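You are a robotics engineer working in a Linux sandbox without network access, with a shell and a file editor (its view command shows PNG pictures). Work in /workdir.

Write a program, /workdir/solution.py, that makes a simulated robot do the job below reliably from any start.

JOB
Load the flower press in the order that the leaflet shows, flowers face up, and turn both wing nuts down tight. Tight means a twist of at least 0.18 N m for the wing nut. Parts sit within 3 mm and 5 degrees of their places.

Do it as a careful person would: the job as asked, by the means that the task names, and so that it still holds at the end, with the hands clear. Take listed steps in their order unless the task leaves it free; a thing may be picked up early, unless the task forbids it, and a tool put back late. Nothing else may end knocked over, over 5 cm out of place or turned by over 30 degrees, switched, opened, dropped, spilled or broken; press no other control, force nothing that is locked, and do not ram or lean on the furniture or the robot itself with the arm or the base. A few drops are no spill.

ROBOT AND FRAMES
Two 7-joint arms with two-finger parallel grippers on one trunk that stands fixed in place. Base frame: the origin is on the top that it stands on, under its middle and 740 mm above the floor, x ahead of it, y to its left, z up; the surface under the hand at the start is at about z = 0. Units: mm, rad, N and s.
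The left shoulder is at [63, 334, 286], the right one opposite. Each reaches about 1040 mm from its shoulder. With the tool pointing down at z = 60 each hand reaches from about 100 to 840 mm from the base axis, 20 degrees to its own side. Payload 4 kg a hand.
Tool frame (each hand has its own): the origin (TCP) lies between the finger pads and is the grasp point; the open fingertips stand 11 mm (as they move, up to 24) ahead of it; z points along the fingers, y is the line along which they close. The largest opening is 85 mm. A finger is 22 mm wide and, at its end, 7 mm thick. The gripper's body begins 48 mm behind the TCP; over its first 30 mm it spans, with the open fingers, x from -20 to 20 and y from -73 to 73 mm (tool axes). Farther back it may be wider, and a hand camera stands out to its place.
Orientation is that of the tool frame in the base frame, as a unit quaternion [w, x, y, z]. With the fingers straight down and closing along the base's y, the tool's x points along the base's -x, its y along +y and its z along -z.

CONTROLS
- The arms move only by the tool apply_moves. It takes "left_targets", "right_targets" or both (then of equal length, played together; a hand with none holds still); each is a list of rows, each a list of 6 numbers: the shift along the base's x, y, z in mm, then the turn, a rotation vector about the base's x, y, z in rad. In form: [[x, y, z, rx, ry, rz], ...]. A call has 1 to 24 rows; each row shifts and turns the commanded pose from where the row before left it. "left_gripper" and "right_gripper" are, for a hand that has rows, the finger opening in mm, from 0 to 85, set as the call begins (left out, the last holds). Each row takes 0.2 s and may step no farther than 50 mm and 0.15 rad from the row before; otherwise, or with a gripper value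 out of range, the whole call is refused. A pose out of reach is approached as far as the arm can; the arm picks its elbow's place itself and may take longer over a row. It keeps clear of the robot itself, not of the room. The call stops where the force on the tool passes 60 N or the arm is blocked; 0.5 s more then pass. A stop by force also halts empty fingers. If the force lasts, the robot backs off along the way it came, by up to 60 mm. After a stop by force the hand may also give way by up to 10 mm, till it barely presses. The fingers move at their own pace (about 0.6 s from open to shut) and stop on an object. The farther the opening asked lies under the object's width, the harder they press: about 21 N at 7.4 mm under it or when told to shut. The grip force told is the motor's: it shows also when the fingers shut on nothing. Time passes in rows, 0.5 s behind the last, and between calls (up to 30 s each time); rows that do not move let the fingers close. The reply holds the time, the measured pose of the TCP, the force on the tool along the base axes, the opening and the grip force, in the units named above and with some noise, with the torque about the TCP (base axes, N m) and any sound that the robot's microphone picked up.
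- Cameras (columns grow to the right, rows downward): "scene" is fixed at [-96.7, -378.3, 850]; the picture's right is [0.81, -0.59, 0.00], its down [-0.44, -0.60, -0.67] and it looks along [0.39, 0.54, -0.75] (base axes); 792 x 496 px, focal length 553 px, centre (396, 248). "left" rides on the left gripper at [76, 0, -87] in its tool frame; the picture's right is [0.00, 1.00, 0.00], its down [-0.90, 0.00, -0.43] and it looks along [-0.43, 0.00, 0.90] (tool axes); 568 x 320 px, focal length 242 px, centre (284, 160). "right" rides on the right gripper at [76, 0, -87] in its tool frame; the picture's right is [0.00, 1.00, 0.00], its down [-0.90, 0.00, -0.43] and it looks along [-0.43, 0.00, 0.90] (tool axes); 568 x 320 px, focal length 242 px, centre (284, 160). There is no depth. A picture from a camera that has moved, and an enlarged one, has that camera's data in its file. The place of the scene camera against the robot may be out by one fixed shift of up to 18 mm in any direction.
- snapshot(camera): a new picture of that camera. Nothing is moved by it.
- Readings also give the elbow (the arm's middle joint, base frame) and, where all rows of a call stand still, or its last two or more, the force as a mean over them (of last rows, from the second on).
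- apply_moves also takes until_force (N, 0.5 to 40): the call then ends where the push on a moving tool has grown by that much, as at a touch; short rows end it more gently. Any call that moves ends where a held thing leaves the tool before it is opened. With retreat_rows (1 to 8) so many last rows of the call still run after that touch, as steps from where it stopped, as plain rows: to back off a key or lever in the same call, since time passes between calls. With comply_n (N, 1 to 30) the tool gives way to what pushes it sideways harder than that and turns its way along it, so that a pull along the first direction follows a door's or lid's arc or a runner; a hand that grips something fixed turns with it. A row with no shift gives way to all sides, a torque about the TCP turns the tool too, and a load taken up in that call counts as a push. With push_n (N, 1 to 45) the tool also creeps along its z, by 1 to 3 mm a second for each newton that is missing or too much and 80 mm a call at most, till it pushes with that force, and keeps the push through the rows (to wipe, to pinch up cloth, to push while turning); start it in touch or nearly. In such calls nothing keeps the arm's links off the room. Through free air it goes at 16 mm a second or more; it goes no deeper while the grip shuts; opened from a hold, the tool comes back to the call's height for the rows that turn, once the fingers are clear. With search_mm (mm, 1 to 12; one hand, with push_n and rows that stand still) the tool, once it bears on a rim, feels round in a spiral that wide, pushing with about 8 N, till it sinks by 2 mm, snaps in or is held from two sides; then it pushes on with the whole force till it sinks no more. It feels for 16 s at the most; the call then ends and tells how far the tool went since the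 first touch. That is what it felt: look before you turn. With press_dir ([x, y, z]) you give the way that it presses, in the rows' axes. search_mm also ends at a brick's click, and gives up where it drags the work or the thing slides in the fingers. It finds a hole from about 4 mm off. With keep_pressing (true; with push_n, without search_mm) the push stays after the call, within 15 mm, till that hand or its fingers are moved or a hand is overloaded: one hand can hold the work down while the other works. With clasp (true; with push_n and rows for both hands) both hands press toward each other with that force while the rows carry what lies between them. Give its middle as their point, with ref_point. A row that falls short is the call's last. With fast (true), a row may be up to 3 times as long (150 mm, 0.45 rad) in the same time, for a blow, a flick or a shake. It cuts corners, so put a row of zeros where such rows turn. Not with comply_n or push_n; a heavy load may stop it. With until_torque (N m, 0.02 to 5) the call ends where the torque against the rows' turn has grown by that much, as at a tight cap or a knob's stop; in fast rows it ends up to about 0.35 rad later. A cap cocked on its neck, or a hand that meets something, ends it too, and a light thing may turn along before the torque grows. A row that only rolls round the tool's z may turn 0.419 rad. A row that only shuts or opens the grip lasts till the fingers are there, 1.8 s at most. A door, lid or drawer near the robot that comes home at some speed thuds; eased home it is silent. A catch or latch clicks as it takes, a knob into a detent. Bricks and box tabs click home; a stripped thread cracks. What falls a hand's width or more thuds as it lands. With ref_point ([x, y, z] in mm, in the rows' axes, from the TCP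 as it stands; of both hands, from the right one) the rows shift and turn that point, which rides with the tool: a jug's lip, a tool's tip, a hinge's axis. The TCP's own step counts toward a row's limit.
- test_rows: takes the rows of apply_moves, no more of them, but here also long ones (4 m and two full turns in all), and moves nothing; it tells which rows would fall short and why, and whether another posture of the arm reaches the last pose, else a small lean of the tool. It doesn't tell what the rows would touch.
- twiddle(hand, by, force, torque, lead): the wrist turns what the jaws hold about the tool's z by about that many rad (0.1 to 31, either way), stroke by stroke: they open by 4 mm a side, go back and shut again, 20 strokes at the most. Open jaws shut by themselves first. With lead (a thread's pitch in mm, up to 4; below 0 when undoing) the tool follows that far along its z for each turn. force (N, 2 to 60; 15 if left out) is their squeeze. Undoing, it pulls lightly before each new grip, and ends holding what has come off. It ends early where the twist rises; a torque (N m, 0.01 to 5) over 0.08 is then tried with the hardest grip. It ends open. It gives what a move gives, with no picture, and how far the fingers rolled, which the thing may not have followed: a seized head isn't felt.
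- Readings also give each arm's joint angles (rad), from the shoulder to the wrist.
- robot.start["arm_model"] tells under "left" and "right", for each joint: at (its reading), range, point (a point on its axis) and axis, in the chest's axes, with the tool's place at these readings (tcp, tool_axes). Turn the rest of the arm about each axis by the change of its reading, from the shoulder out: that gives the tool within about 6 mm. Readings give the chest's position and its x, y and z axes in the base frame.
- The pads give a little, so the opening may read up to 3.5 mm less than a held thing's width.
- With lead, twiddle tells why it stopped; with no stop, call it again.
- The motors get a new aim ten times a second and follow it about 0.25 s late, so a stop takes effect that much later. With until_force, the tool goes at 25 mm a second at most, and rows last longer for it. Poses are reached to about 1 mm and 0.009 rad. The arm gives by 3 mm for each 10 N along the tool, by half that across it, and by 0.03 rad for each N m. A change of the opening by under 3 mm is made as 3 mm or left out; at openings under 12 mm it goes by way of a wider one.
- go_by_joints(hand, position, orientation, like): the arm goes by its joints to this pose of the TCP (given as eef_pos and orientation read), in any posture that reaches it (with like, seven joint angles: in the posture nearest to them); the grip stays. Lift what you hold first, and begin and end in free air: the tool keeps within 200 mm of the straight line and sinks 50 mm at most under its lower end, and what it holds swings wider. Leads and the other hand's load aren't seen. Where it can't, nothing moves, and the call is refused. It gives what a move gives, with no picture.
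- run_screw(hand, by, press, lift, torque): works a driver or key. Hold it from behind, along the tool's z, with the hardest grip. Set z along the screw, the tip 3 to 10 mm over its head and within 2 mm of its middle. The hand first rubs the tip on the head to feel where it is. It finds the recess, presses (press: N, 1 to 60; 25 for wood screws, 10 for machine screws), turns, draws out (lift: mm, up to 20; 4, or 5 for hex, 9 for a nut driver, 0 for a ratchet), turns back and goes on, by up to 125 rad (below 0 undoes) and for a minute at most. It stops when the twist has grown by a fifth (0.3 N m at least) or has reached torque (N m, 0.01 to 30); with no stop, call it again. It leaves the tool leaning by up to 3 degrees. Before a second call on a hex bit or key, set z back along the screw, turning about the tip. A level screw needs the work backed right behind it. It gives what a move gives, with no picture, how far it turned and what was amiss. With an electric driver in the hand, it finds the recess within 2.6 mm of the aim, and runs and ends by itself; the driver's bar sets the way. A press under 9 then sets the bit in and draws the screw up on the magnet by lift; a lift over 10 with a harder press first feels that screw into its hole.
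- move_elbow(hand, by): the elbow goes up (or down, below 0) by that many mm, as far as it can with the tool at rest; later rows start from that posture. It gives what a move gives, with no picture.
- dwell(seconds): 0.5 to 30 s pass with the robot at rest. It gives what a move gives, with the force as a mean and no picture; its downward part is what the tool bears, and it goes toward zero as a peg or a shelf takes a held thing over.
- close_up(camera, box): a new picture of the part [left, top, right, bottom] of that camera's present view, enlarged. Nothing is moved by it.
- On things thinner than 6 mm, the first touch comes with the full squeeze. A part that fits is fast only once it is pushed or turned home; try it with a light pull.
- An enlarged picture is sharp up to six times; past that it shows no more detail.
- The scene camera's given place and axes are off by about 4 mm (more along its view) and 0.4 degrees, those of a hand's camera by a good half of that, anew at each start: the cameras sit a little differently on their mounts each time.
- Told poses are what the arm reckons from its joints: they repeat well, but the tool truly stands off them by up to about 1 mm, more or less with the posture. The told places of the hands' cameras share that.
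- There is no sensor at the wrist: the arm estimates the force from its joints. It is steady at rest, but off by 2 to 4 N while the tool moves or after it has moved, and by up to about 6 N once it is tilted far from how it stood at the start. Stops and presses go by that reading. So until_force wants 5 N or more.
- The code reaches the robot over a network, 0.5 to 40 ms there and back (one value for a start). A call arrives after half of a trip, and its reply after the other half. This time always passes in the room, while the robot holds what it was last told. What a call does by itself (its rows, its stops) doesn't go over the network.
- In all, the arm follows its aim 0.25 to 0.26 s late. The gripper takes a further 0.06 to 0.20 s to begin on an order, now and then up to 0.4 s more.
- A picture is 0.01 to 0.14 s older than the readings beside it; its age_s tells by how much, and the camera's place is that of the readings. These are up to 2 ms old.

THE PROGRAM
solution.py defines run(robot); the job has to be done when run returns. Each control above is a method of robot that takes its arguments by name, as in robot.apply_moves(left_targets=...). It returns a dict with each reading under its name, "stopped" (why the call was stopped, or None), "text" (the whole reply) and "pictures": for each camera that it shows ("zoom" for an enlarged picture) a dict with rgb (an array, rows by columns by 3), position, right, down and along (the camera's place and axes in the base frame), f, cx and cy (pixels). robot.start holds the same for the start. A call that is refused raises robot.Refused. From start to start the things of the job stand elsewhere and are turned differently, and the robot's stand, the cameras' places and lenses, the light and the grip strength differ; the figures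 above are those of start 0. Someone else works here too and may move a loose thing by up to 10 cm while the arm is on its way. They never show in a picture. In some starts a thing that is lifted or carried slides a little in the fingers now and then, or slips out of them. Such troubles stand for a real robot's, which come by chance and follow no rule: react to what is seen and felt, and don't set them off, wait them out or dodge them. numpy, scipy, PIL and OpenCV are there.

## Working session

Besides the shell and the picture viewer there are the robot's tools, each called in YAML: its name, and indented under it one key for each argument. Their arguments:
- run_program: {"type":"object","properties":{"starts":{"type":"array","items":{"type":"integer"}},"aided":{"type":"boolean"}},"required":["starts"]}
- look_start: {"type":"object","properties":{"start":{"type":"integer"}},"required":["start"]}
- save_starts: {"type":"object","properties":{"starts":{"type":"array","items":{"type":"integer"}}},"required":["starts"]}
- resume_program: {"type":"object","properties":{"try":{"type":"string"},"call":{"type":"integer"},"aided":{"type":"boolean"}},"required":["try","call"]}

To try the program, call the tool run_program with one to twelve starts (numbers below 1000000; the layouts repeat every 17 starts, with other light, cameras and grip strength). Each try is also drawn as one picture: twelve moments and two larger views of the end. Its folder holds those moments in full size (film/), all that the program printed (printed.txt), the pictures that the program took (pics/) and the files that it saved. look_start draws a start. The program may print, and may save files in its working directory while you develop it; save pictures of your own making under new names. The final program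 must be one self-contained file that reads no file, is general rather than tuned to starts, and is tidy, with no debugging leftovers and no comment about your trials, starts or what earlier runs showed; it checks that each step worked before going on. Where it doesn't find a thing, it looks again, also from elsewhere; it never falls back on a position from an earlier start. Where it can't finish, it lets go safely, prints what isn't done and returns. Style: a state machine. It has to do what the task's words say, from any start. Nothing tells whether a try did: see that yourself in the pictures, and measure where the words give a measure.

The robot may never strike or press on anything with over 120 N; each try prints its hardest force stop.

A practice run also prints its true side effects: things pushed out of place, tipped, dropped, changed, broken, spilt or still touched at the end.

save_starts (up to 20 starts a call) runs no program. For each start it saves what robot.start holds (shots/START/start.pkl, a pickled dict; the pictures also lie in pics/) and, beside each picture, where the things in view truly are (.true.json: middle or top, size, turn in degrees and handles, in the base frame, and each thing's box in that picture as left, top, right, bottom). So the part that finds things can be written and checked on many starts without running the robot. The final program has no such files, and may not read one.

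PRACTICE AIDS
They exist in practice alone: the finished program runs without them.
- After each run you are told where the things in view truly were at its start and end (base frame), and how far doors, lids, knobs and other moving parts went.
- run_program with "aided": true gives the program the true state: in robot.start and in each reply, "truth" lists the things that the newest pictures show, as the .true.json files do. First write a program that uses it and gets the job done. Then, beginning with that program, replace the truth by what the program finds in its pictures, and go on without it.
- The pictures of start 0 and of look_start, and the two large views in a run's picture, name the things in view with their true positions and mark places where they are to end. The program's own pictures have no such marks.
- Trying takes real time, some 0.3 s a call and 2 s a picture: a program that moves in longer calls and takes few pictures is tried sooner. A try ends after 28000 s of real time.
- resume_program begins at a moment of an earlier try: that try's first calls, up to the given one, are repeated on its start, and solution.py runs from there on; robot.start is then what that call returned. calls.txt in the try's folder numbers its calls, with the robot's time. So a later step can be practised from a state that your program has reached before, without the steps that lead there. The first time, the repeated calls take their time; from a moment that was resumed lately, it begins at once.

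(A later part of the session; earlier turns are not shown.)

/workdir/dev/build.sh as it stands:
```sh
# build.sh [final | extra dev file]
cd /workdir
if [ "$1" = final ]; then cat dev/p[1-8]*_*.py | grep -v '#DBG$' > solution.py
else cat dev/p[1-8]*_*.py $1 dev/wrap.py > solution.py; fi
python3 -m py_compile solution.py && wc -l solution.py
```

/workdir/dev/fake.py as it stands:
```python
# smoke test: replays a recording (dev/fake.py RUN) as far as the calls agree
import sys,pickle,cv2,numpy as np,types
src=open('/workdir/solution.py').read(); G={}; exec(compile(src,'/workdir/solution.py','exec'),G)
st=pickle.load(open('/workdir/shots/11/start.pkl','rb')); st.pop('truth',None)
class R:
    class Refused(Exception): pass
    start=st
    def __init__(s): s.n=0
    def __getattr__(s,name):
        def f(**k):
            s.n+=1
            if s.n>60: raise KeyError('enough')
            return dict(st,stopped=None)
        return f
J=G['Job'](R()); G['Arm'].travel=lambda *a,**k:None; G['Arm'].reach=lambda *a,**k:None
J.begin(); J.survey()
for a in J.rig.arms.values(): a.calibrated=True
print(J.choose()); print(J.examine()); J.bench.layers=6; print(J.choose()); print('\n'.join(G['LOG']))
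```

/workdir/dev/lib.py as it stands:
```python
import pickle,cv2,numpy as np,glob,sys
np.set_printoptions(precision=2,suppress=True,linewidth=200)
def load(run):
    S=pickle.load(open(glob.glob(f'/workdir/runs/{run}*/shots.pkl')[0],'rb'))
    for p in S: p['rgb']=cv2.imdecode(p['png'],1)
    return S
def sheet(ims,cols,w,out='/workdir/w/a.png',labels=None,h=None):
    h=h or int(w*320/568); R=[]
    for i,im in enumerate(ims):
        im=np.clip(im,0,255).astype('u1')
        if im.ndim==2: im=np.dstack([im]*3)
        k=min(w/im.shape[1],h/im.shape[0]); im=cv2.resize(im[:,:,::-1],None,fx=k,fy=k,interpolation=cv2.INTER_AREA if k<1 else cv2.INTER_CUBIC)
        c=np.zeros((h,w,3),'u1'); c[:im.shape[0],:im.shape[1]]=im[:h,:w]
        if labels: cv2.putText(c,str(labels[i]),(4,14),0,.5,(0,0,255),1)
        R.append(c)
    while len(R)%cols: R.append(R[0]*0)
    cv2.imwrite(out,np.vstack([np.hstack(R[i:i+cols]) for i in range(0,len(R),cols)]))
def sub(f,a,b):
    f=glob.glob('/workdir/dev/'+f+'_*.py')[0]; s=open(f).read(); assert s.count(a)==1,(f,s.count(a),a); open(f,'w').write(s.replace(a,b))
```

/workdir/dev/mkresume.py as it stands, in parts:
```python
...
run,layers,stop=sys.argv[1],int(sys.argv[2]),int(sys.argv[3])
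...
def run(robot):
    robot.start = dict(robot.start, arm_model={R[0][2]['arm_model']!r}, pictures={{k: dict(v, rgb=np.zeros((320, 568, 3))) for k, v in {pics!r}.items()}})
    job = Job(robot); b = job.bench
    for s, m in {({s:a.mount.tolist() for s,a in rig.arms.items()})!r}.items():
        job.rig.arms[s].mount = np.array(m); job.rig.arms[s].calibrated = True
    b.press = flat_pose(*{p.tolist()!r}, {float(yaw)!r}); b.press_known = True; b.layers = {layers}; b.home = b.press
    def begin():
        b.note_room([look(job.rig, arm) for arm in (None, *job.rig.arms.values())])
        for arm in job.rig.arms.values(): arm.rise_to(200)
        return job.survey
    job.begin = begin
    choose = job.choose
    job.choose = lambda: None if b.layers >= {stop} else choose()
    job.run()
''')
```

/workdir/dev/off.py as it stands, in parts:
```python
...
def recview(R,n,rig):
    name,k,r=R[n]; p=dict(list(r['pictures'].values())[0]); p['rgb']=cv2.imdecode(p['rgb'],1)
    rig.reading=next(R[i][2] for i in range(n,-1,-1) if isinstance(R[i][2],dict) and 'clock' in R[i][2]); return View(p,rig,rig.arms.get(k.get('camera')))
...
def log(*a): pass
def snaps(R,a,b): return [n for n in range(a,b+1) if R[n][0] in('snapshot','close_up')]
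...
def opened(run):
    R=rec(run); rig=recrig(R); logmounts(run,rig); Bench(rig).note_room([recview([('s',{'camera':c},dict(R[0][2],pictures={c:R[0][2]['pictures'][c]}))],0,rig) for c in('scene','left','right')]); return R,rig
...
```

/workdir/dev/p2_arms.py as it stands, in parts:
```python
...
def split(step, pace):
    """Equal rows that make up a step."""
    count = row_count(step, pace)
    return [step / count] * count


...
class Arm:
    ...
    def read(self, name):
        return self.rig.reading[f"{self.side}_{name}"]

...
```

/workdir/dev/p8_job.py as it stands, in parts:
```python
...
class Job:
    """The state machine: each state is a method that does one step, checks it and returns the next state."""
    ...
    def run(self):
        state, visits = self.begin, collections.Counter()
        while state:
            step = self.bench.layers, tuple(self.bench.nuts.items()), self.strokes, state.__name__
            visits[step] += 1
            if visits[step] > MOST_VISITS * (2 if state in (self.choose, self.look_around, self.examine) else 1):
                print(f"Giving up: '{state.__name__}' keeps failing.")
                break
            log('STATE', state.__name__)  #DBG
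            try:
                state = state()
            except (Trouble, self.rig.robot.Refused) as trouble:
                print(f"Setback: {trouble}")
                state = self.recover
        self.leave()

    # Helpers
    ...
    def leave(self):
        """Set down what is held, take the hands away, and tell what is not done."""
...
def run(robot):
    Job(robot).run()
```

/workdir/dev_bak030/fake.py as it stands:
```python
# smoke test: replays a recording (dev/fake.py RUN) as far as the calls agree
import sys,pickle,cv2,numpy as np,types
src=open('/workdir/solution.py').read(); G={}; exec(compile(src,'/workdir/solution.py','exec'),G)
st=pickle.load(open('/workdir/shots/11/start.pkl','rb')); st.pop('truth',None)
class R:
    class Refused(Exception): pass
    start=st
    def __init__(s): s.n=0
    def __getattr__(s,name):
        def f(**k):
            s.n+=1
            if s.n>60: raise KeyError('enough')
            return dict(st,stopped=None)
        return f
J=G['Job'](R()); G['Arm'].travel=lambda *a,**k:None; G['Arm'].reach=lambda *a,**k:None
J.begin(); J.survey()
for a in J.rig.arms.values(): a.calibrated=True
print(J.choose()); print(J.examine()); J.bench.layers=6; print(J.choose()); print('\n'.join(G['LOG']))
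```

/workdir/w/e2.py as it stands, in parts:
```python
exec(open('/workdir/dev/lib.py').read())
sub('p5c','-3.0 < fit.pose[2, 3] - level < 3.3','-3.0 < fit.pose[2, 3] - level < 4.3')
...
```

resume_program:
  try: "030_start156"
  call: 289

```text
start 156: the program ran to its end; ended at 499 s after 127 calls; force stops 0; side effects: none; picture: runs/031_start156/film.png
truly, at the start (base frame, mm): press base middle [328.0, 64.0, 30.0], turned -85.0 degrees; vent card middle [445.0, -205.0, 14.0], turned -93.0 degrees; violet blotter middle [220.0, 375.0, 14.0], turned -85.0 degrees; felt pad middle [396.0, 390.0, 14.0], turned -85.0 degrees; daisy blotter middle [357.0, -199.0, 14.0], turned -93.0 degrees; vent card middle [308.0, 382.0, 14.0], turned -85.0 degrees; top board middle [536.0, -300.0, 26.0], turned 58.0 degrees; wing nut middle [143.0, 146.0, 11.0], turned 176.0 degrees; wing nut middle [125.0, -65.0, 11.0], turned -105.0 degrees; flower press leaflet middle [615.0, 129.0, 133.0], turned -79.0 degrees; slatted rest middle [445.0, -205.0, 6.0], turned -93.0 degrees; slatted rest middle [308.0, 382.0, 6.0], turned -85.0 degrees
truly, at the end (base frame, mm): press base middle [328.0, 64.0, 30.0], turned -85.0 degrees; vent card middle [328.0, 64.0, 18.0], turned 96.0 degrees; violet blotter middle [328.0, 64.0, 22.0], turned -84.0 degrees; felt pad middle [328.0, 64.0, 26.0], turned -85.0 degrees; daisy blotter middle [357.0, -199.0, 14.0], turned -93.0 degrees; vent card middle [353.0, 400.0, 14.0], turned -78.0 degrees; top board middle [536.0, -300.0, 26.0], turned 58.0 degrees; wing nut middle [143.0, 146.0, 11.0], turned 176.0 degrees; wing nut middle [125.0, -65.0, 11.0], turned -105.0 degrees; teal letter middle [136.0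, 657.0, 42.0], turned -83.0 degrees
498 Not done: the daisy blotter is not in the press; the vent card is not in the press; the to
```

```bash
cd /workdir; grep -v "STATE\|leaflet\| hold \|STOP" runs/031_start156/log.txt | cut -c1-170
```

```text
   6    0 survey [327.53  64.41  -0.02] ('felt', [413.0, 396.0], 1.0, True) ('dais', [358.0, -199.0], 1.0, True) ('top ', [536.0, -297.0], 1.0, True) ('wing', [125.0, -64
   6    0 choose violet blotter [298.83 391.86  10.  ] True 4.24 right violet blotter 0 0 0.35 68
  15  374 measure violet blotter 0.66 0.24 [298.6  392.83  12.  ] [102.34   0.  ] True
  15  374 grip right violet blotter 0 0 0.65 63
  24  390 part 14.40 [325.6 398.9  40.5] [-2.8, -1.7, 13.2]
  25  391 part 26.70 [326.1 399.3  39.9] [-1.7, -2.0, 12.7]
  26  393 part 39.30 [326.4 399.6  38.5] [-2.7, 1.2, 15.5]
  27  394 part 51.90 [325.5 399.   36.5] [-2.6, -0.5, 13.4]
  42  412 measure violet blotter 0.74 0.26 [291.87 390.61  12.  ] [102.83   0.  ] True
  42  412 grip right violet blotter -12 0 0.35 59
  45  414 measure violet blotter 0.84 0.22 [291.19 393.3   12.  ] [102.84   0.  ] True
  47  417 down -0.46 0.80
  48  419 closed 54.00
  55  425 press 0.58 0.19 [327.95  64.72  -0.18] 95.49 False False
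  63  432 in (0, 0) 0.16 [ 0.44  0.08 49.16 -0.05 -0.04  0.15] [-0.4, 1.2, 1.8]
  65  433 seat -0.38 -5.86 [-1.0, 0.3, 1.6]
  68  436 press 1.00 0.29 [327.34  64.11   0.07] 95.43 False False
  68  436 inspect 0.97 True [-0.14 -0.86  1.23  0.    0.    0.01]
  68  436 PRINT The violet blotter is in the press.
  68  436 choose felt pad [412.97 395.77  10.  ] True 1.25 left felt pad 0 0 0 68
  84  454 measure felt pad 0.95 0.11 [416.84 395.86  12.  ] [102.13   0.  ] True
  84  454 grip left felt pad 0 0 0 59
  88  459 part 14.40 [390.2 390.9  40.6] [-2.9, -1.8, 13.2]
  89  461 part 27.30 [392.8 391.4  39.9] [-0.7, -1.0, 14.3]
  90  462 part 39.90 [391.  390.9  38.3] [-2.2, -0.8, 12.8]
  91  464 part 52.50 [391.  390.6  36.3] [-1.9, -1.5, 13.1]
  98  469 measure felt pad 0.96 0.08 [420.54 396.98  12.  ] [102.22   0.  ] True
  98  469 grip left felt pad 12 0 0 63
 101  471 measure felt pad 0.90 0.07 [420.93 396.88  12.  ] [102.24   0.  ] True
 103  474 down 0.97 1.26
 104  475 closed 54.30
 111  481 press 0.98 0.10 [327.31  63.75  -0.22] 95.24 False False
 119  488 in (0, 0) -1.04 [ 0.26  0.11 48.    0.17  0.25 -0.55] [-0.5, -2.5, 0.8]
 121  490 seat 0.74 -2.93 [-0.5, -1.7, 0.3]
 124  492 press 1.00 0.12 [327.41  63.89  -0.01] 95.14 False False
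 124  492 inspect 0.88 True [-0.4  -0.35  2.34  0.01 -0.   -0.01]
 124  492 PRINT The felt pad is in the press.
 127  498 PRINT Not done: the daisy blotter is not in the press; the vent card is not in the press; the top board is not in the press; a wing nut is not tight; a wing nut
 127  498 wall 356
```

View /workdir/runs/031_start156/film.png

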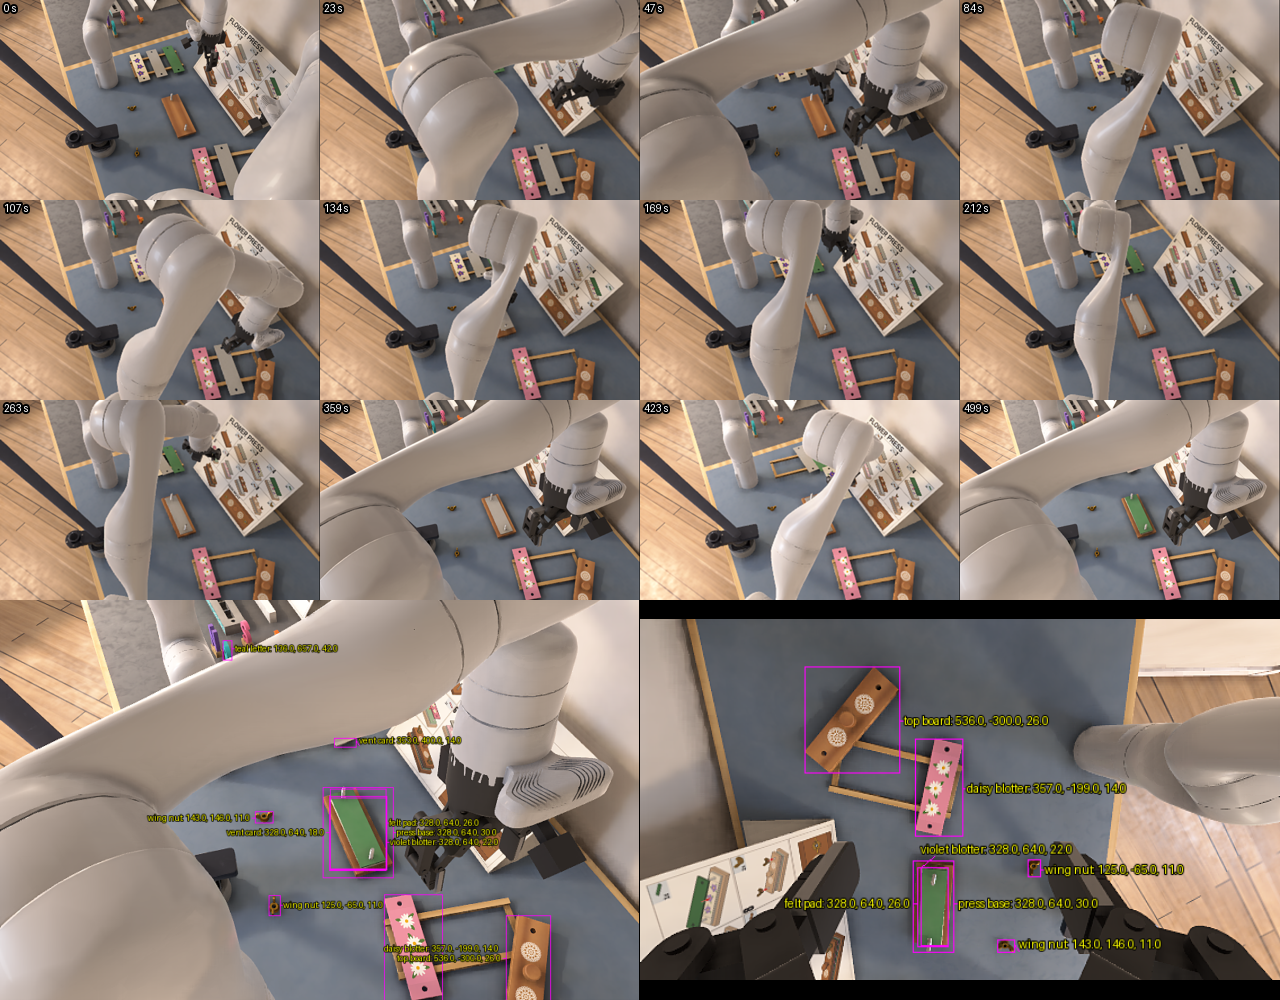

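```bash
cd /workdir; python3 - <<'E'
exec(open('/workdir/dev/lib.py').read())
sub('p8','''                state = self.recover
        self.leave()
''','''                state = self.recover
''')
sub('p8','''    Job(robot).run()
''','''    job = Job(robot)
    try:
        job.run()
    finally:
        job.leave()
''')
E
sed -i 's/    job.run()$/    job.run(); job.leave()/' dev/mkresume.py
sh dev/build.sh; timeout 500 python3 dev/fake.py 2>&1 | tail -5
```

```text
2248 solution.py
   0    0 survey [301.11 -20.16   0.  ] ('felt', [375.0, 295.0], 1.0, True) ('top ', [495.0, -245.0], 1.0, True) ('vent', [409.0, -274.0], 1.0, True) ('dais', [324.0, -295.0], 1.0, True) ('vent', [290.0, 258.0], 0.85, True) ('viol', [209.0, 219.0], 0.85, True) ('wing', [168.0, 122.0], 0.85, True) ('wing', [149.0, -73.0], 0.85, True)
   0    0 choose vent card [ 408.6  -274.27   10.  ] True 0.51 right vent card 0 0 0 68
   0    0 measure vent card 0.99 0.41 [ 408.43 -273.77   12.  ] [103.65   0.  ] True
   0    0 grip right vent card 0 0 0 68
   0    0 choose wing nut [167.69 121.83   0.  ] True 0.85 right wing nut 0 2.75 0 40
```

run_program:
  starts: [163,164,165,166,167,168,169,170,171,172,173,174]

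```text
start 163: the program ran to its end; ended at 1181 s after 1127 calls; force stops 0; side effects: none; picture: runs/032_start163/film.png
truly, at the start (base frame, mm): press base middle [341.0, 146.0, 30.0], turned -79.0 degrees; vent card middle [358.0, -161.0, 14.0], turned -79.0 degrees; violet blotter middle [195.0, 419.0, 14.0], turned -69.0 degrees; felt pad middle [359.0, 482.0, 14.0], turned -69.0 degrees; daisy blotter middle [272.0, -177.0, 14.0], turned -79.0 degrees; vent card middle [277.0, 450.0, 14.0], turned -69.0 degrees; top board middle [432.0, -149.0, 29.0], turned -84.0 degrees; wing nut middle [146.0, -15.0, 11.0], turned 17.0 degrees; wing nut middle [127.0, 187.0, 11.0], turned 49.0 degrees; flower press leaflet middle [615.0, 200.0, 133.0], turned -79.0 degrees; slatted rest middle [358.0, -161.0, 6.0], turned -79.0 degrees; slatted rest middle [277.0, 450.0, 6.0], turned -69.0 degrees
truly, at the end (base frame, mm): press base middle [337.0, 145.0, 30.0], turned -85.0 degrees; vent card middle [337.0, 145.0, 18.0], turned 95.0 degrees; violet blotter middle [337.0, 145.0, 22.0], turned -85.0 degrees; felt pad middle [337.0, 146.0, 26.0], turned -86.0 degrees; daisy blotter middle [337.0, 146.0, 30.0], turned 95.0 degrees; vent card middle [337.0, 146.0, 34.0], turned -85.0 degrees; top board middle [336.0, 145.0, 53.0], turned -85.0 degrees; wing nut middle [343.0, 65.0, 58.0], turned 18.0 degrees; wing nut middle [330.0, 225.0, 58.0], turned 126.0 degrees
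1181 The press is loaded and both wing nuts are tight.

start 164: the program ran to its end; ended at 1104 s after 1020 calls; force stops 0; side effects: none; picture: runs/032_start164/film.png
truly, at the start (base frame, mm): press base middle [299.0, -19.0, 30.0], turned -65.0 degrees; vent card middle [406.0, -274.0, 14.0], turned -76.0 degrees; violet blotter middle [215.0, 222.0, 14.0], turned -63.0 degrees; felt pad middle [373.0, 301.0, 14.0], turned -63.0 degrees; daisy blotter middle [320.0, -296.0, 14.0], turned -76.0 degrees; vent card middle [294.0, 261.0, 14.0], turned -63.0 degrees; top board middle [491.0, -253.0, 29.0], turned -76.0 degrees; wing nut middle [174.0, 127.0, 11.0], turned 102.0 degrees; wing nut middle [156.0, -65.0, 11.0], turned -50.0 degrees; flower press leaflet middle [615.0, 58.0, 133.0], turned -79.0 degrees; slatted rest middle [406.0, -274.0, 6.0], turned -76.0 degrees; slatted rest middle [294.0, 261.0, 6.0], turned -63.0 degrees
truly, at the end (base frame, mm): press base middle [289.0, -12.0, 30.0], turned -72.0 degrees; vent card middle [289.0, -12.0, 18.0], turned -72.0 degrees; violet blotter middle [289.0, -12.0, 22.0], turned -72.0 degrees; felt pad middle [288.0, -11.0, 26.0], turned 108.0 degrees; daisy blotter middle [289.0, -11.0, 30.0], turned -72.0 degrees; top board middle [289.0, -13.0, 53.0], turned -72.0 degrees; wing nut middle [314.0, -88.0, 58.0], turned 91.0 degrees; wing nut middle [264.0, 63.0, 58.0], turned -1.0 degrees; wooden bird middle [295.0, 659.0, 22.0], turned -67.0 degrees
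1104 The press is loaded and both wing nuts are tight.

start 165: the program ran to its end; ended at 1116 s after 1029 calls; force stops 0; side effects: none; picture: runs/032_start165/film.png
truly, at the start (base frame, mm): press base middle [341.0, 146.0, 30.0], turned -79.0 degrees; vent card middle [448.0, -144.0, 14.0], turned -89.0 degrees; violet blotter middle [188.0, 386.0, 14.0], turned -72.0 degrees; felt pad middle [355.0, 441.0, 14.0], turned -72.0 degrees; daisy blotter middle [361.0, -148.0, 14.0], turned -87.0 degrees; vent card middle [272.0, 414.0, 14.0], turned -72.0 degrees; top board middle [585.0, -224.0, 25.0], turned -17.0 degrees; wing nut middle [182.0, 66.0, 11.0], turned -28.0 degrees; wing nut middle [121.0, 46.0, 11.0], turned 155.0 degrees; flower press leaflet middle [615.0, 200.0, 133.0], turned -79.0 degrees; slatted rest middle [272.0, 414.0, 6.0], turned -72.0 degrees; slatted rest middle [449.0, -144.0, 6.0], turned -87.0 degrees
truly, at the end (base frame, mm): press base middle [346.0, 158.0, 30.0], turned -96.0 degrees; vent card middle [347.0, 158.0, 18.0], turned 84.0 degrees; violet blotter middle [346.0, 157.0, 22.0], turned -96.0 degrees; felt pad middle [347.0, 158.0, 26.0], turned 84.0 degrees; vent card middle [346.0, 158.0, 34.0], turned -96.0 degrees; top board middle [346.0, 158.0, 53.0], turned 84.0 degrees; wing nut middle [338.0, 78.0, 58.0], turned -66.0 degrees; wing nut middle [355.0, 237.0, 58.0], turned 98.0 degrees
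1116 The press is loaded and both wing nuts are tight.

start 166: the program ran to its end; ended at 1085 s after 1009 calls; force stops 0; side effects: none; picture: runs/032_start166/film.png
truly, at the start (base frame, mm): press base middle [341.0, 76.0, 30.0], turned -79.0 degrees; vent card middle [252.0, -214.0, 14.0], turned -85.0 degrees; violet blotter middle [229.0, 381.0, 14.0], turned -90.0 degrees; felt pad middle [405.0, 382.0, 14.0], turned -90.0 degrees; daisy blotter middle [165.0, -221.0, 14.0], turned -85.0 degrees; vent card middle [317.0, 382.0, 14.0], turned -90.0 degrees; top board middle [350.0, -303.0, 26.0], turned -78.0 degrees; wing nut middle [125.0, 79.0, 11.0], turned 40.0 degrees; flower press leaflet middle [615.0, 129.0, 133.0], turned -79.0 degrees; slatted rest middle [252.0, -214.0, 6.0], turned -85.0 degrees; slatted rest middle [317.0, 382.0, 6.0], turned -90.0 degrees
truly, at the end (base frame, mm): press base middle [335.0, 76.0, 30.0], turned -84.0 degrees; vent card middle [335.0, 77.0, 34.0], turned -84.0 degrees; daisy blotter middle [334.0, 76.0, 30.0], turned -84.0 degrees; top board middle [336.0, 77.0, 53.0], turned -84.0 degrees; wing nut middle [343.0, -3.0, 58.0], turned 100.0 degrees; wing nut middle [327.0, 156.0, 58.0], turned 96.0 degrees; teal letter middle [136.0, 657.0, 42.0], turned -83.0 degrees; wooden bird middle [295.0, 729.0, 22.0], turned -67.0 degrees
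1085 The press is loaded and both wing nuts are tight.

start 167: the program ran to its end; ended at 1123 s after 1028 calls; force stops 0; side effects: none; picture: runs/032_start167/film.png
truly, at the start (base frame, mm): press base middle [341.0, 146.0, 30.0], turned -79.0 degrees; vent card middle [308.0, -157.0, 14.0], turned -72.0 degrees; violet blotter middle [195.0, 423.0, 14.0], turned -72.0 degrees; felt pad middle [362.0, 478.0, 14.0], turned -72.0 degrees; daisy blotter middle [224.0, -184.0, 14.0], turned -72.0 degrees; vent card middle [278.0, 450.0, 14.0], turned -72.0 degrees; top board middle [379.0, -154.0, 29.0], turned 107.0 degrees; wing nut middle [173.0, 74.0, 11.0], turned 40.0 degrees; wing nut middle [238.0, 32.0, 11.0], turned -95.0 degrees; flower press leaflet middle [615.0, 200.0, 133.0], turned -79.0 degrees; slatted rest middle [308.0, -157.0, 6.0], turned -72.0 degrees; slatted rest middle [278.0, 450.0, 6.0], turned -72.0 degrees
truly, at the end (base frame, mm): press base middle [335.0, 149.0, 30.0], turned -85.0 degrees; violet blotter middle [334.0, 150.0, 22.0], turned -85.0 degrees; felt pad middle [335.0, 150.0, 26.0], turned 95.0 degrees; daisy blotter middle [334.0, 150.0, 30.0], turned -85.0 degrees; top board middle [335.0, 150.0, 53.0], turned 95.0 degrees; wing nut middle [342.0, 70.0, 58.0], turned 94.0 degrees; wing nut middle [327.0, 229.0, 58.0], turned -74.0 degrees
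1123 The press is loaded and both wing nuts are tight.

start 168: the program ran to its end; ended at 1176 s after 1103 calls; force stops 0; side effects: none; picture: runs/032_start168/film.png
truly, at the start (base frame, mm): press base middle [124.0, 59.0, 30.0], turned -41.0 degrees; vent card middle [372.0, -157.0, 14.0], turned -101.0 degrees; violet blotter middle [214.0, 379.0, 14.0], turned -57.0 degrees; felt pad middle [362.0, 474.0, 14.0], turned -57.0 degrees; daisy blotter middle [286.0, -142.0, 14.0], turned -100.0 degrees; vent card middle [288.0, 426.0, 14.0], turned -57.0 degrees; top board middle [449.0, -168.0, 29.0], turned 67.0 degrees; wing nut middle [204.0, 125.0, 11.0], turned 107.0 degrees; wing nut middle [264.0, 60.0, 11.0], turned -39.0 degrees; slatted rest middle [373.0, -158.0, 6.0], turned -100.0 degrees; flower press leaflet middle [615.0, 200.0, 133.0], turned -79.0 degrees; slatted rest middle [288.0, 426.0, 6.0], turned -57.0 degrees
truly, at the end (base frame, mm): press base middle [124.0, 52.0, 30.0], turned -43.0 degrees; vent card middle [125.0, 51.0, 18.0], turned 137.0 degrees; violet blotter middle [125.0, 52.0, 22.0], turned -43.0 degrees; felt pad middle [124.0, 53.0, 26.0], turned -43.0 degrees; top board middle [125.0, 52.0, 53.0], turned 137.0 degrees; wing nut middle [183.0, -3.0, 58.0], turned 125.0 degrees; wing nut middle [66.0, 107.0, 58.0], turned -47.0 degrees
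1176 The press is loaded and both wing nuts are tight.

start 169: the program ran to its end; ended at 1222 s after 1120 calls; force stops 0; side effects: none; picture: runs/032_start169/film.png
truly, at the start (base frame, mm): press base middle [333.0, 142.0, 30.0], turned -84.0 degrees; vent card middle [425.0, -119.0, 14.0], turned -76.0 degrees; violet blotter middle [223.0, 433.0, 14.0], turned -86.0 degrees; felt pad middle [398.0, 445.0, 14.0], turned -86.0 degrees; daisy blotter middle [340.0, -141.0, 14.0], turned -76.0 degrees; vent card middle [311.0, 439.0, 14.0], turned -86.0 degrees; top board middle [558.0, -115.0, 28.0], turned -37.0 degrees; wing nut middle [192.0, -44.0, 11.0], turned -172.0 degrees; wing nut middle [147.0, 133.0, 11.0], turned 38.0 degrees; flower press leaflet middle [615.0, 200.0, 133.0], turned -79.0 degrees; slatted rest middle [425.0, -119.0, 6.0], turned -76.0 degrees; slatted rest middle [311.0, 439.0, 6.0], turned -86.0 degrees
truly, at the end (base frame, mm): press base middle [332.0, 132.0, 30.0], turned -88.0 degrees; vent card middle [332.0, 132.0, 18.0], turned -88.0 degrees; violet blotter middle [331.0, 132.0, 22.0], turned -87.0 degrees; felt pad middle [331.0, 132.0, 26.0], turned -88.0 degrees; daisy blotter middle [332.0, 133.0, 30.0], turned 92.0 degrees; top board middle [332.0, 133.0, 53.0], turned 92.0 degrees; wing nut middle [329.0, 212.0, 58.0], turned -143.0 degrees; wing nut middle [334.0, 52.0, 58.0], turned -73.0 degrees
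330 Setback: the top board is not where it seemed to be
370 Setback: the right hand has no way there: it found no way there; nothing moved
1222 The press is loaded and both wing nuts are tight.

start 170: the program ran to its end; ended at 1206 s after 1133 calls; force stops 0; side effects: none; picture: runs/032_start170/film.png
truly, at the start (base frame, mm): press base middle [193.0, 173.0, 30.0], turned 134.0 degrees; vent card middle [383.0, -128.0, 14.0], turned -67.0 degrees; violet blotter middle [176.0, 389.0, 14.0], turned -58.0 degrees; felt pad middle [324.0, 484.0, 14.0], turned -58.0 degrees; daisy blotter middle [302.0, -163.0, 14.0], turned -67.0 degrees; vent card middle [250.0, 437.0, 14.0], turned -58.0 degrees; top board middle [477.0, -197.0, 26.0], turned -87.0 degrees; wing nut middle [128.0, 93.0, 11.0], turned -70.0 degrees; wing nut middle [249.0, 1.0, 11.0], turned -29.0 degrees; slatted rest middle [383.0, -128.0, 6.0], turned -67.0 degrees; flower press leaflet middle [607.0, 185.0, 133.0], turned -82.0 degrees; slatted rest middle [250.0, 437.0, 6.0], turned -58.0 degrees
truly, at the end (base frame, mm): press base middle [193.0, 172.0, 30.0], turned 134.0 degrees; vent card middle [193.0, 171.0, 18.0], turned -46.0 degrees; violet blotter middle [192.0, 172.0, 22.0], turned -46.0 degrees; felt pad middle [193.0, 171.0, 26.0], turned -46.0 degrees; daisy blotter middle [193.0, 171.0, 30.0], turned 134.0 degrees; top board middle [192.0, 172.0, 53.0], turned -46.0 degrees; wing nut middle [137.0, 229.0, 58.0], turned -50.0 degrees; wing nut middle [249.0, 115.0, 58.0], turned -56.0 degrees
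1206 The press is loaded and both wing nuts are tight.

start 171: the program ran to its end; ended at 558 s after 466 calls; force stops 0; side effects: none; picture: runs/032_start171/film.png
truly, at the start (base frame, mm): press base middle [341.0, 76.0, 30.0], turned -79.0 degrees; vent card middle [428.0, -190.0, 14.0], turned -82.0 degrees; violet blotter middle [231.0, 371.0, 14.0], turned -78.0 degrees; felt pad middle [403.0, 407.0, 14.0], turned -78.0 degrees; daisy blotter middle [341.0, -202.0, 14.0], turned -82.0 degrees; vent card middle [317.0, 389.0, 14.0], turned -78.0 degrees; top board middle [565.0, -227.0, 28.0], turned -62.0 degrees; wing nut middle [178.0, 150.0, 11.0], turned 164.0 degrees; wing nut middle [277.0, -60.0, 11.0], turned -40.0 degrees; flower press leaflet middle [615.0, 129.0, 133.0], turned -79.0 degrees; slatted rest middle [428.0, -190.0, 6.0], turned -82.0 degrees; slatted rest middle [317.0, 389.0, 6.0], turned -78.0 degrees
truly, at the end (base frame, mm): press base middle [341.0, 76.0, 30.0], turned -79.0 degrees; vent card middle [342.0, 75.0, 18.0], turned -79.0 degrees; violet blotter middle [342.0, 76.0, 22.0], turned -79.0 degrees; felt pad middle [342.0, 77.0, 26.0], turned 101.0 degrees; daisy blotter middle [342.0, 76.0, 30.0], turned 101.0 degrees; vent card middle [342.0, 76.0, 34.0], turned -79.0 degrees; top board middle [331.0, 74.0, 68.0], turned -79.0 degrees; wing nut middle [178.0, 150.0, 11.0], turned 164.0 degrees; wing nut middle [277.0, -60.0, 11.0], turned -40.0 degrees; wooden bird middle [295.0, 729.0, 22.0], turned -67.0 degrees
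339 Setback: the right hand stopped in row 3 (right hand): the held thing left the tool
363 Setback: the top board is not where it seemed to be
379 Setback: the top board is not where it seemed to be
394 Setback: the top board is not where it seemed to be
552 Giving up: 'recover' keeps failing.
558 Not done: the top board is not in the press; a wing nut is not tight; a wing nut is not ti

start 172: the program ran to its end; ended at 1220 s after 1085 calls; force stops 0; side effects: none; picture: runs/032_start172/film.png
truly, at the start (base frame, mm): press base middle [341.0, 146.0, 30.0], turned -79.0 degrees; vent card middle [424.0, -114.0, 14.0], turned -84.0 degrees; violet blotter middle [186.0, 400.0, 14.0], turned -62.0 degrees; felt pad middle [341.0, 484.0, 14.0], turned -62.0 degrees; daisy blotter middle [336.0, -123.0, 14.0], turned -84.0 degrees; vent card middle [264.0, 442.0, 14.0], turned -62.0 degrees; top board middle [560.0, -105.0, 25.0], turned 130.0 degrees; wing nut middle [182.0, 83.0, 11.0], turned 151.0 degrees; wing nut middle [214.0, -16.0, 11.0], turned 72.0 degrees; slatted rest middle [424.0, -114.0, 6.0], turned -84.0 degrees; flower press leaflet middle [615.0, 199.0, 133.0], turned -79.0 degrees; slatted rest middle [264.0, 442.0, 6.0], turned -62.0 degrees
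truly, at the end (base frame, mm): press base middle [339.0, 141.0, 30.0], turned -86.0 degrees; vent card middle [338.0, 141.0, 18.0], turned -86.0 degrees; violet blotter middle [339.0, 141.0, 22.0], turned -85.0 degrees; felt pad middle [338.0, 142.0, 26.0], turned 94.0 degrees; daisy blotter middle [339.0, 141.0, 30.0], turned 94.0 degrees; top board middle [340.0, 141.0, 53.0], turned 94.0 degrees; wing nut middle [345.0, 61.0, 58.0], turned -70.0 degrees; wing nut middle [333.0, 221.0, 58.0], turned -143.0 degrees
341 Setback: the right hand stopped in row 5 (right hand): the held thing left the tool
1220 The press is loaded and both wing nuts are tight.

start 173: the program ran to its end; ended at 1211 s after 1102 calls; force stops 0; side effects: none; picture: runs/032_start173/film.png
truly, at the start (base frame, mm): press base middle [328.0, 64.0, 30.0], turned -85.0 degrees; vent card middle [445.0, -205.0, 14.0], turned -93.0 degrees; violet blotter middle [220.0, 375.0, 14.0], turned -85.0 degrees; felt pad middle [396.0, 390.0, 14.0], turned -85.0 degrees; daisy blotter middle [357.0, -199.0, 14.0], turned -93.0 degrees; vent card middle [308.0, 382.0, 14.0], turned -85.0 degrees; top board middle [536.0, -300.0, 26.0], turned 58.0 degrees; wing nut middle [143.0, 146.0, 11.0], turned 176.0 degrees; wing nut middle [125.0, -65.0, 11.0], turned -105.0 degrees; flower press leaflet middle [615.0, 129.0, 133.0], turned -79.0 degrees; slatted rest middle [445.0, -205.0, 6.0], turned -93.0 degrees; slatted rest middle [308.0, 382.0, 6.0], turned -85.0 degrees
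truly, at the end (base frame, mm): press base middle [324.0, 57.0, 30.0], turned -86.0 degrees; vent card middle [323.0, 58.0, 18.0], turned 94.0 degrees; violet blotter middle [323.0, 57.0, 22.0], turned -86.0 degrees; felt pad middle [324.0, 57.0, 26.0], turned 94.0 degrees; daisy blotter middle [324.0, 57.0, 30.0], turned 94.0 degrees; top board middle [324.0, 58.0, 53.0], turned 94.0 degrees; wing nut middle [330.0, -23.0, 58.0], turned 114.0 degrees; wing nut middle [318.0, 137.0, 58.0], turned -163.0 degrees; teal letter middle [136.0, 657.0, 42.0], turned -83.0 degrees; wooden bird middle [295.0, 729.0, 22.0], turned -67.0 degrees
129 Setback: the right hand stopped in row 5 (right hand): the held thing left the tool
1211 The press is loaded and both wing nuts are tight.

start 174: the program ran to its end; ended at 1076 s after 1003 calls; force stops 0; side effects: none; picture: runs/032_start174/film.png
truly, at the start (base frame, mm): press base middle [377.0, -30.0, 30.0], turned -79.0 degrees; vent card middle [423.0, -334.0, 14.0], turned -60.0 degrees; violet blotter middle [178.0, 197.0, 14.0], turned -60.0 degrees; felt pad middle [331.0, 284.0, 14.0], turned -60.0 degrees; daisy blotter middle [347.0, -378.0, 14.0], turned -60.0 degrees; vent card middle [254.0, 240.0, 14.0], turned -60.0 degrees; top board middle [475.0, -272.0, 29.0], turned 134.0 degrees; wing nut middle [230.0, -144.0, 11.0], turned 113.0 degrees; wing nut middle [296.0, -221.0, 11.0], turned 47.0 degrees; flower press leaflet middle [650.0, 23.0, 133.0], turned -79.0 degrees; slatted rest middle [423.0, -334.0, 6.0], turned -60.0 degrees; slatted rest middle [254.0, 240.0, 6.0], turned -60.0 degrees
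truly, at the end (base frame, mm): press base middle [374.0, -29.0, 30.0], turned -80.0 degrees; vent card middle [373.0, -29.0, 18.0], turned -80.0 degrees; felt pad middle [373.0, -29.0, 26.0], turned -80.0 degrees; top board middle [375.0, -29.0, 53.0], turned 100.0 degrees; wing nut middle [388.0, -108.0, 58.0], turned 169.0 degrees; wing nut middle [359.0, 49.0, 58.0], turned 111.0 degrees; pink letter middle [235.0, 645.0, 42.0], turned -73.0 degrees; teal letter middle [172.0, 551.0, 42.0], turned -83.0 degrees; wooden bird middle [331.0, 623.0, 22.0], turned -67.0 degrees; purple letter middle [145.0, 638.0, 42.0], turned -76.0 degrees
1076 The press is loaded and both wing nuts are tight.
```

```bash
cd /workdir; sed -n '/choose top board/,$p' runs/032_start171/log.txt | grep -v "STATE\|leaflet" | cut -c1-190 | head -50; echo; sed -n '/choose top board/,/top board is in/p' runs/032_start169/log.txt | grep -v "leaflet" | cut -c1-190 | head -60
cat > w/t1.py <<'E'
exec(open('/workdir/dev/off.py').read())
R,rig=opened('032_start171')
ims=[];L=[]
S=snaps(R,1,len(R)-1)
n0=[int(l.split()[0]) for l in open('runs/032_start171/log.txt') if 'left the tool' in l][0]
for n in [n for n in S if n>n0-8][:12]:
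    v=recview(R,n,rig); ims.append(v.rgb); L.append(n)
sheet(ims,3,568,labels=L)
E
python3 w/t1.py
```

```text
 271  312 choose top board [ 561.95 -223.67   10.  ] True 0.41 right top board 0 0 0 72
 278  321 measure top board 0.95 0.08 [ 561.78 -227.05   13.34] [118.29  10.29] True
 278  321 grip right top board 0 0 0 72
 281  324 measure top board 0.94 0.06 [ 561.9  -227.02   13.26] [118.25  10.33] True
 284  328 down 1.08 1.54
 285  329 closed 58.10
 287  331 hold 0.95 0.34 1.11 [-0.69  0.28 -1.08 -0.    0.   -0.  ]
 290  335 hold 0.89 0.33 4.75 [-0.84  0.19 -4.57 -0.   -0.   -0.  ]
 292  337 hold 0.89 0.33 0.26 [-0.15 -0.02  0.01 -0.    0.    0.  ]
 292  337 press 0.98 0.39 [341.95  76.32   0.97] 100.98 False False
 293  339 STOP apply_moves stopped in row 3 (right hand): the held thing left the tool; the commanded pose is now the measured one
 293  339 PRINT Setback: the right hand stopped in row 3 (right hand): the held thing left the tool
 304  350 survey [341.95  76.32   0.97] ('wing', [278.0, -57.0], 0.97, True) ('wing', [179.0, 151.0], 0.92, True) ('top ', [329.0, 90.0], 0.87, True)
 304  350 choose top board [328.91  90.3   10.  ] True 2.77 left top board 0 0 0 72
 312  363 measure top board 0.50 0.63 [339.67  69.71  33.46] [108.43  21.8 ] True
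 312  363 PRINT Setback: the top board is not where it seemed to be
 318  369 survey [341.95  76.32   0.97] ('wing', [281.0, -59.0], 1.0, True) ('wing', [180.0, 151.0], 0.97, True) ('top ', [332.0, 88.0], 0.89, True)
 318  369 choose top board [331.92  88.41  10.  ] True 3.72 right top board 0 3.14 0 72
 326  379 measure top board 0.00 0.48 [354.14  71.65   2.66] [102.11  17.96] False
 326  379 PRINT Setback: the top board is not where it seemed to be
 331  384 survey [341.95  76.32   0.97] ('wing', [279.0, -58.0], 1.0, True) ('wing', [180.0, 152.0], 0.97, True) ('top ', [330.0, 88.0], 0.87, True)
 331  384 choose top board [330.04  88.45  10.  ] True 5.21 right top board -12 3.14 0 72
 338  394 measure top board 0.43 0.20 [333.56  72.72  17.96] [101.46  13.74] True
 338  394 PRINT Setback: the top board is not where it seemed to be
 343  398 survey [341.95  76.32   0.97] ('wing', [279.0, -57.0], 1.0, True) ('wing', [179.0, 151.0], 0.97, True) ('top ', [330.0, 88.0], 0.87, True)
 343  398 choose top board [330.44  87.73  10.  ] True 6.21 left top board 12 0 0 72
 351  409 measure top board 0.51 0.31 [337.68  49.68   7.22] [102.46   2.28] True
 351  409 PRINT Setback: the top board is not where it seemed to be
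 357  415 survey [341.95  76.32   0.97] ('wing', [280.0, -62.0], 1.0, True) ('wing', [179.0, 149.0], 0.97, True) ('top ', [331.0, 87.0], 0.87, True)
 357  415 choose top board [330.71  87.39  10.  ] True 7.37 right top board 0 3.14 0 67
 364  426 measure top board 0.00 1.10 [342.49  -0.59   6.6 ] [88.68  4.62] False
 364  426 PRINT Setback: the top board is not where it seemed to be
 369  431 survey [341.95  76.32   0.97] ('wing', [279.0, -58.0], 1.0, True) ('wing', [179.0, 151.0], 1.0, True) ('top ', [329.0, 90.0], 0.87, True)
 369  431 choose top board [329.    89.57  10.  ] True 8.37 left top board 0 0 0 67
 377  441 measure top board 0.00 0.27 [337.76  38.71   8.2 ] [101.32   5.23] False
 377  441 PRINT Setback: the top board is not where it seemed to be
 383  448 survey [341.95  76.32   0.97] ('wing', [278.0, -61.0], 1.0, True) ('wing', [178.0, 149.0], 0.89, True) ('top ', [329.0, 88.0], 0.87, True)
 383  448 choose top board [329.03  87.97  10.  ] True 9.61 right top board -24 3.14 0 63
 390  458 measure top board 0.39 0.72 [344.16  93.5   14.33] [106.71   7.61] False
 390  458 PRINT Setback: the top board is not where it seemed to be
 395  463 survey [341.95  76.32   0.97] ('wing', [278.0, -61.0], 1.0, True) ('wing', [180.0, 155.0], 0.97, True) ('top ', [329.0, 87.0], 0.87, True) ('top ', [363.0, -49.0], 0.66, True)
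 395  463 choose top board [328.92  87.21  10.  ] True 10.62 left top board -12 3.14 0 63
 405  476 measure top board 0.00 0.18 [330.92  72.59  12.  ] [101.51   0.  ] False
 405  476 PRINT Setback: the top board is not where it seemed to be
 412  485 survey [341.95  76.32   0.97] ('wing', [281.0, -60.0], 1.0, True) ('wing', [182.0, 150.0], 1.0, True) ('top ', [333.0, 87.0], 0.91, True)
 412  485 choose top board [332.71  86.64  10.  ] True 11.57 left top board 24 0 0 72
 420  497 measure top board 0.00 0.26 [367.2  -26.99  12.  ] [96.17  0.  ] False
 420  497 PRINT Setback: the top board is not where it seemed to be
 427  505 survey [341.95  76.32   0.97] ('wing', [276.0, -54.0], 1.0, True) ('wing', [178.0, 152.0], 0.89, True) ('top ', [330.0, 90.0], 0.89, True)
 427  505 choose top board [329.87  89.65  10.  ] True 12.67 right top board 12 0 0 72

 270  311 choose top board [ 553.42 -115.18   10.  ] True 0.59 right top board 0 3.14 0 72
 270  311 STATE examine
 282  326 measure top board 0.95 0.23 [ 555.63 -115.41   12.82] [143.69   9.42] True
 282  326 grip right top board -24 3.14 0 72
 282  326 STATE pick
 285  330 measure top board 0.00 0.18 [ 555.5  -115.32   12.83] [143.7   9.4] False
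 285  330 PRINT Setback: the top board is not where it seemed to be
 285  330 STATE recover
 285  330 STATE survey
 291  335 survey [333.01 141.23   0.73] ('wing', [148.0, 134.0], 1.0, True) ('wing', [192.0, -44.0], 1.0, True) ('top ', [608.0, -134.0], 0.98, True)
 291  335 STATE choose
 291  335 choose top board [ 608.07 -133.8    10.  ] True 0.57 right top board 0 3.14 0 72
 291  335 STATE examine
 298  343 measure top board 0.93 0.11 [ 612.88 -131.52    4.67] [144.75   1.73] True
 298  343 grip right top board 0 3.14 0 72
 298  343 STATE pick
 301  346 measure top board 0.92 0.11 [ 613.01 -131.42    4.51] [144.67   2.41] True
 304  349 down -1.15 1.27
 305  351 closed 58.00
 307  352 hold 0.89 0.15 1.40 [ 0.69 -0.57 -0.96  0.   -0.    0.  ]
 307  352 STATE bring_layer
 318  370 REFUSED go_by_joints it found no way there; nothing moved
 318  370 PRINT Setback: the right hand has no way there: it found no way there; nothing moved
 318  370 STATE recover
 319  370 STATE put_back
 319  370 spot [ 507.83 -249.29   18.24] -0.00 0.03
 323  383 STATE survey
 329  388 survey [333.01 141.23   0.73] ('wing', [147.0, 134.0], 1.0, True) ('wing', [192.0, -44.0], 1.0, True) ('top ', [505.0, -253.0], 0.98, True)
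 329  388 STATE choose
 329  388 choose top board [ 505.04 -252.77   10.  ] True 0.55 right top board 0 0 0 72
 329  388 STATE examine
 336  398 measure top board 0.96 0.10 [ 508.82 -250.35    0.  ] [-0.44  0.  ] True
 336  398 grip right top board 0 0 0 72
 336  398 STATE pick
 339  400 measure top board 0.88 0.07 [ 508.8  -249.88    0.  ] [-0.5  0. ] True
 342  403 down -0.66 1.15
 343  405 closed 58.00
 345  407 hold 0.77 0.15 2.86 [ 0.32  1.89  0.94 -0.    0.    0.01]
 345  407 STATE bring_layer
 350  415 hold 0.91 0.13 0.29 [ 0.01  0.12 -0.01 -0.    0.   -0.  ]
 352  417 hold 0.91 0.13 0.18 [ 0.02 -0.02 -0.04 -0.   -0.   -0.  ]
 352  417 press 1.00 0.43 [332.4  141.01   0.75] 96.34 False False
 352  417 STATE thread_layer
 355  421 hold 0.92 0.13 0.11 [ 0.1   0.01  0.01  0.    0.   -0.  ]
 360  425 in (0, 0) -0.64 [-0.23  0.5  48.35 -0.15  0.31 -0.45] [-0.2, -1.5, -1.6]
 361  425 hold 0.90 0.12 0.16 [-0.08 -0.   -0.01 -0.   -0.   -0.  ]
 361  425 STATE lower_layer
 362  426 seat 0.30 -1.28 [-0.1, -2.1, -2.2]
 363  427 STATE inspect_layer
 365  429 press 0.00 1.00 [332.4  141.01   0.75] 96.34 False False
 365  429 inspect 0.96 True [ 0.16  0.23  0.29  0.    0.   -0.  ]
 365  429 STATE count_layer
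 365  429 PRINT The top board is in the press.
```

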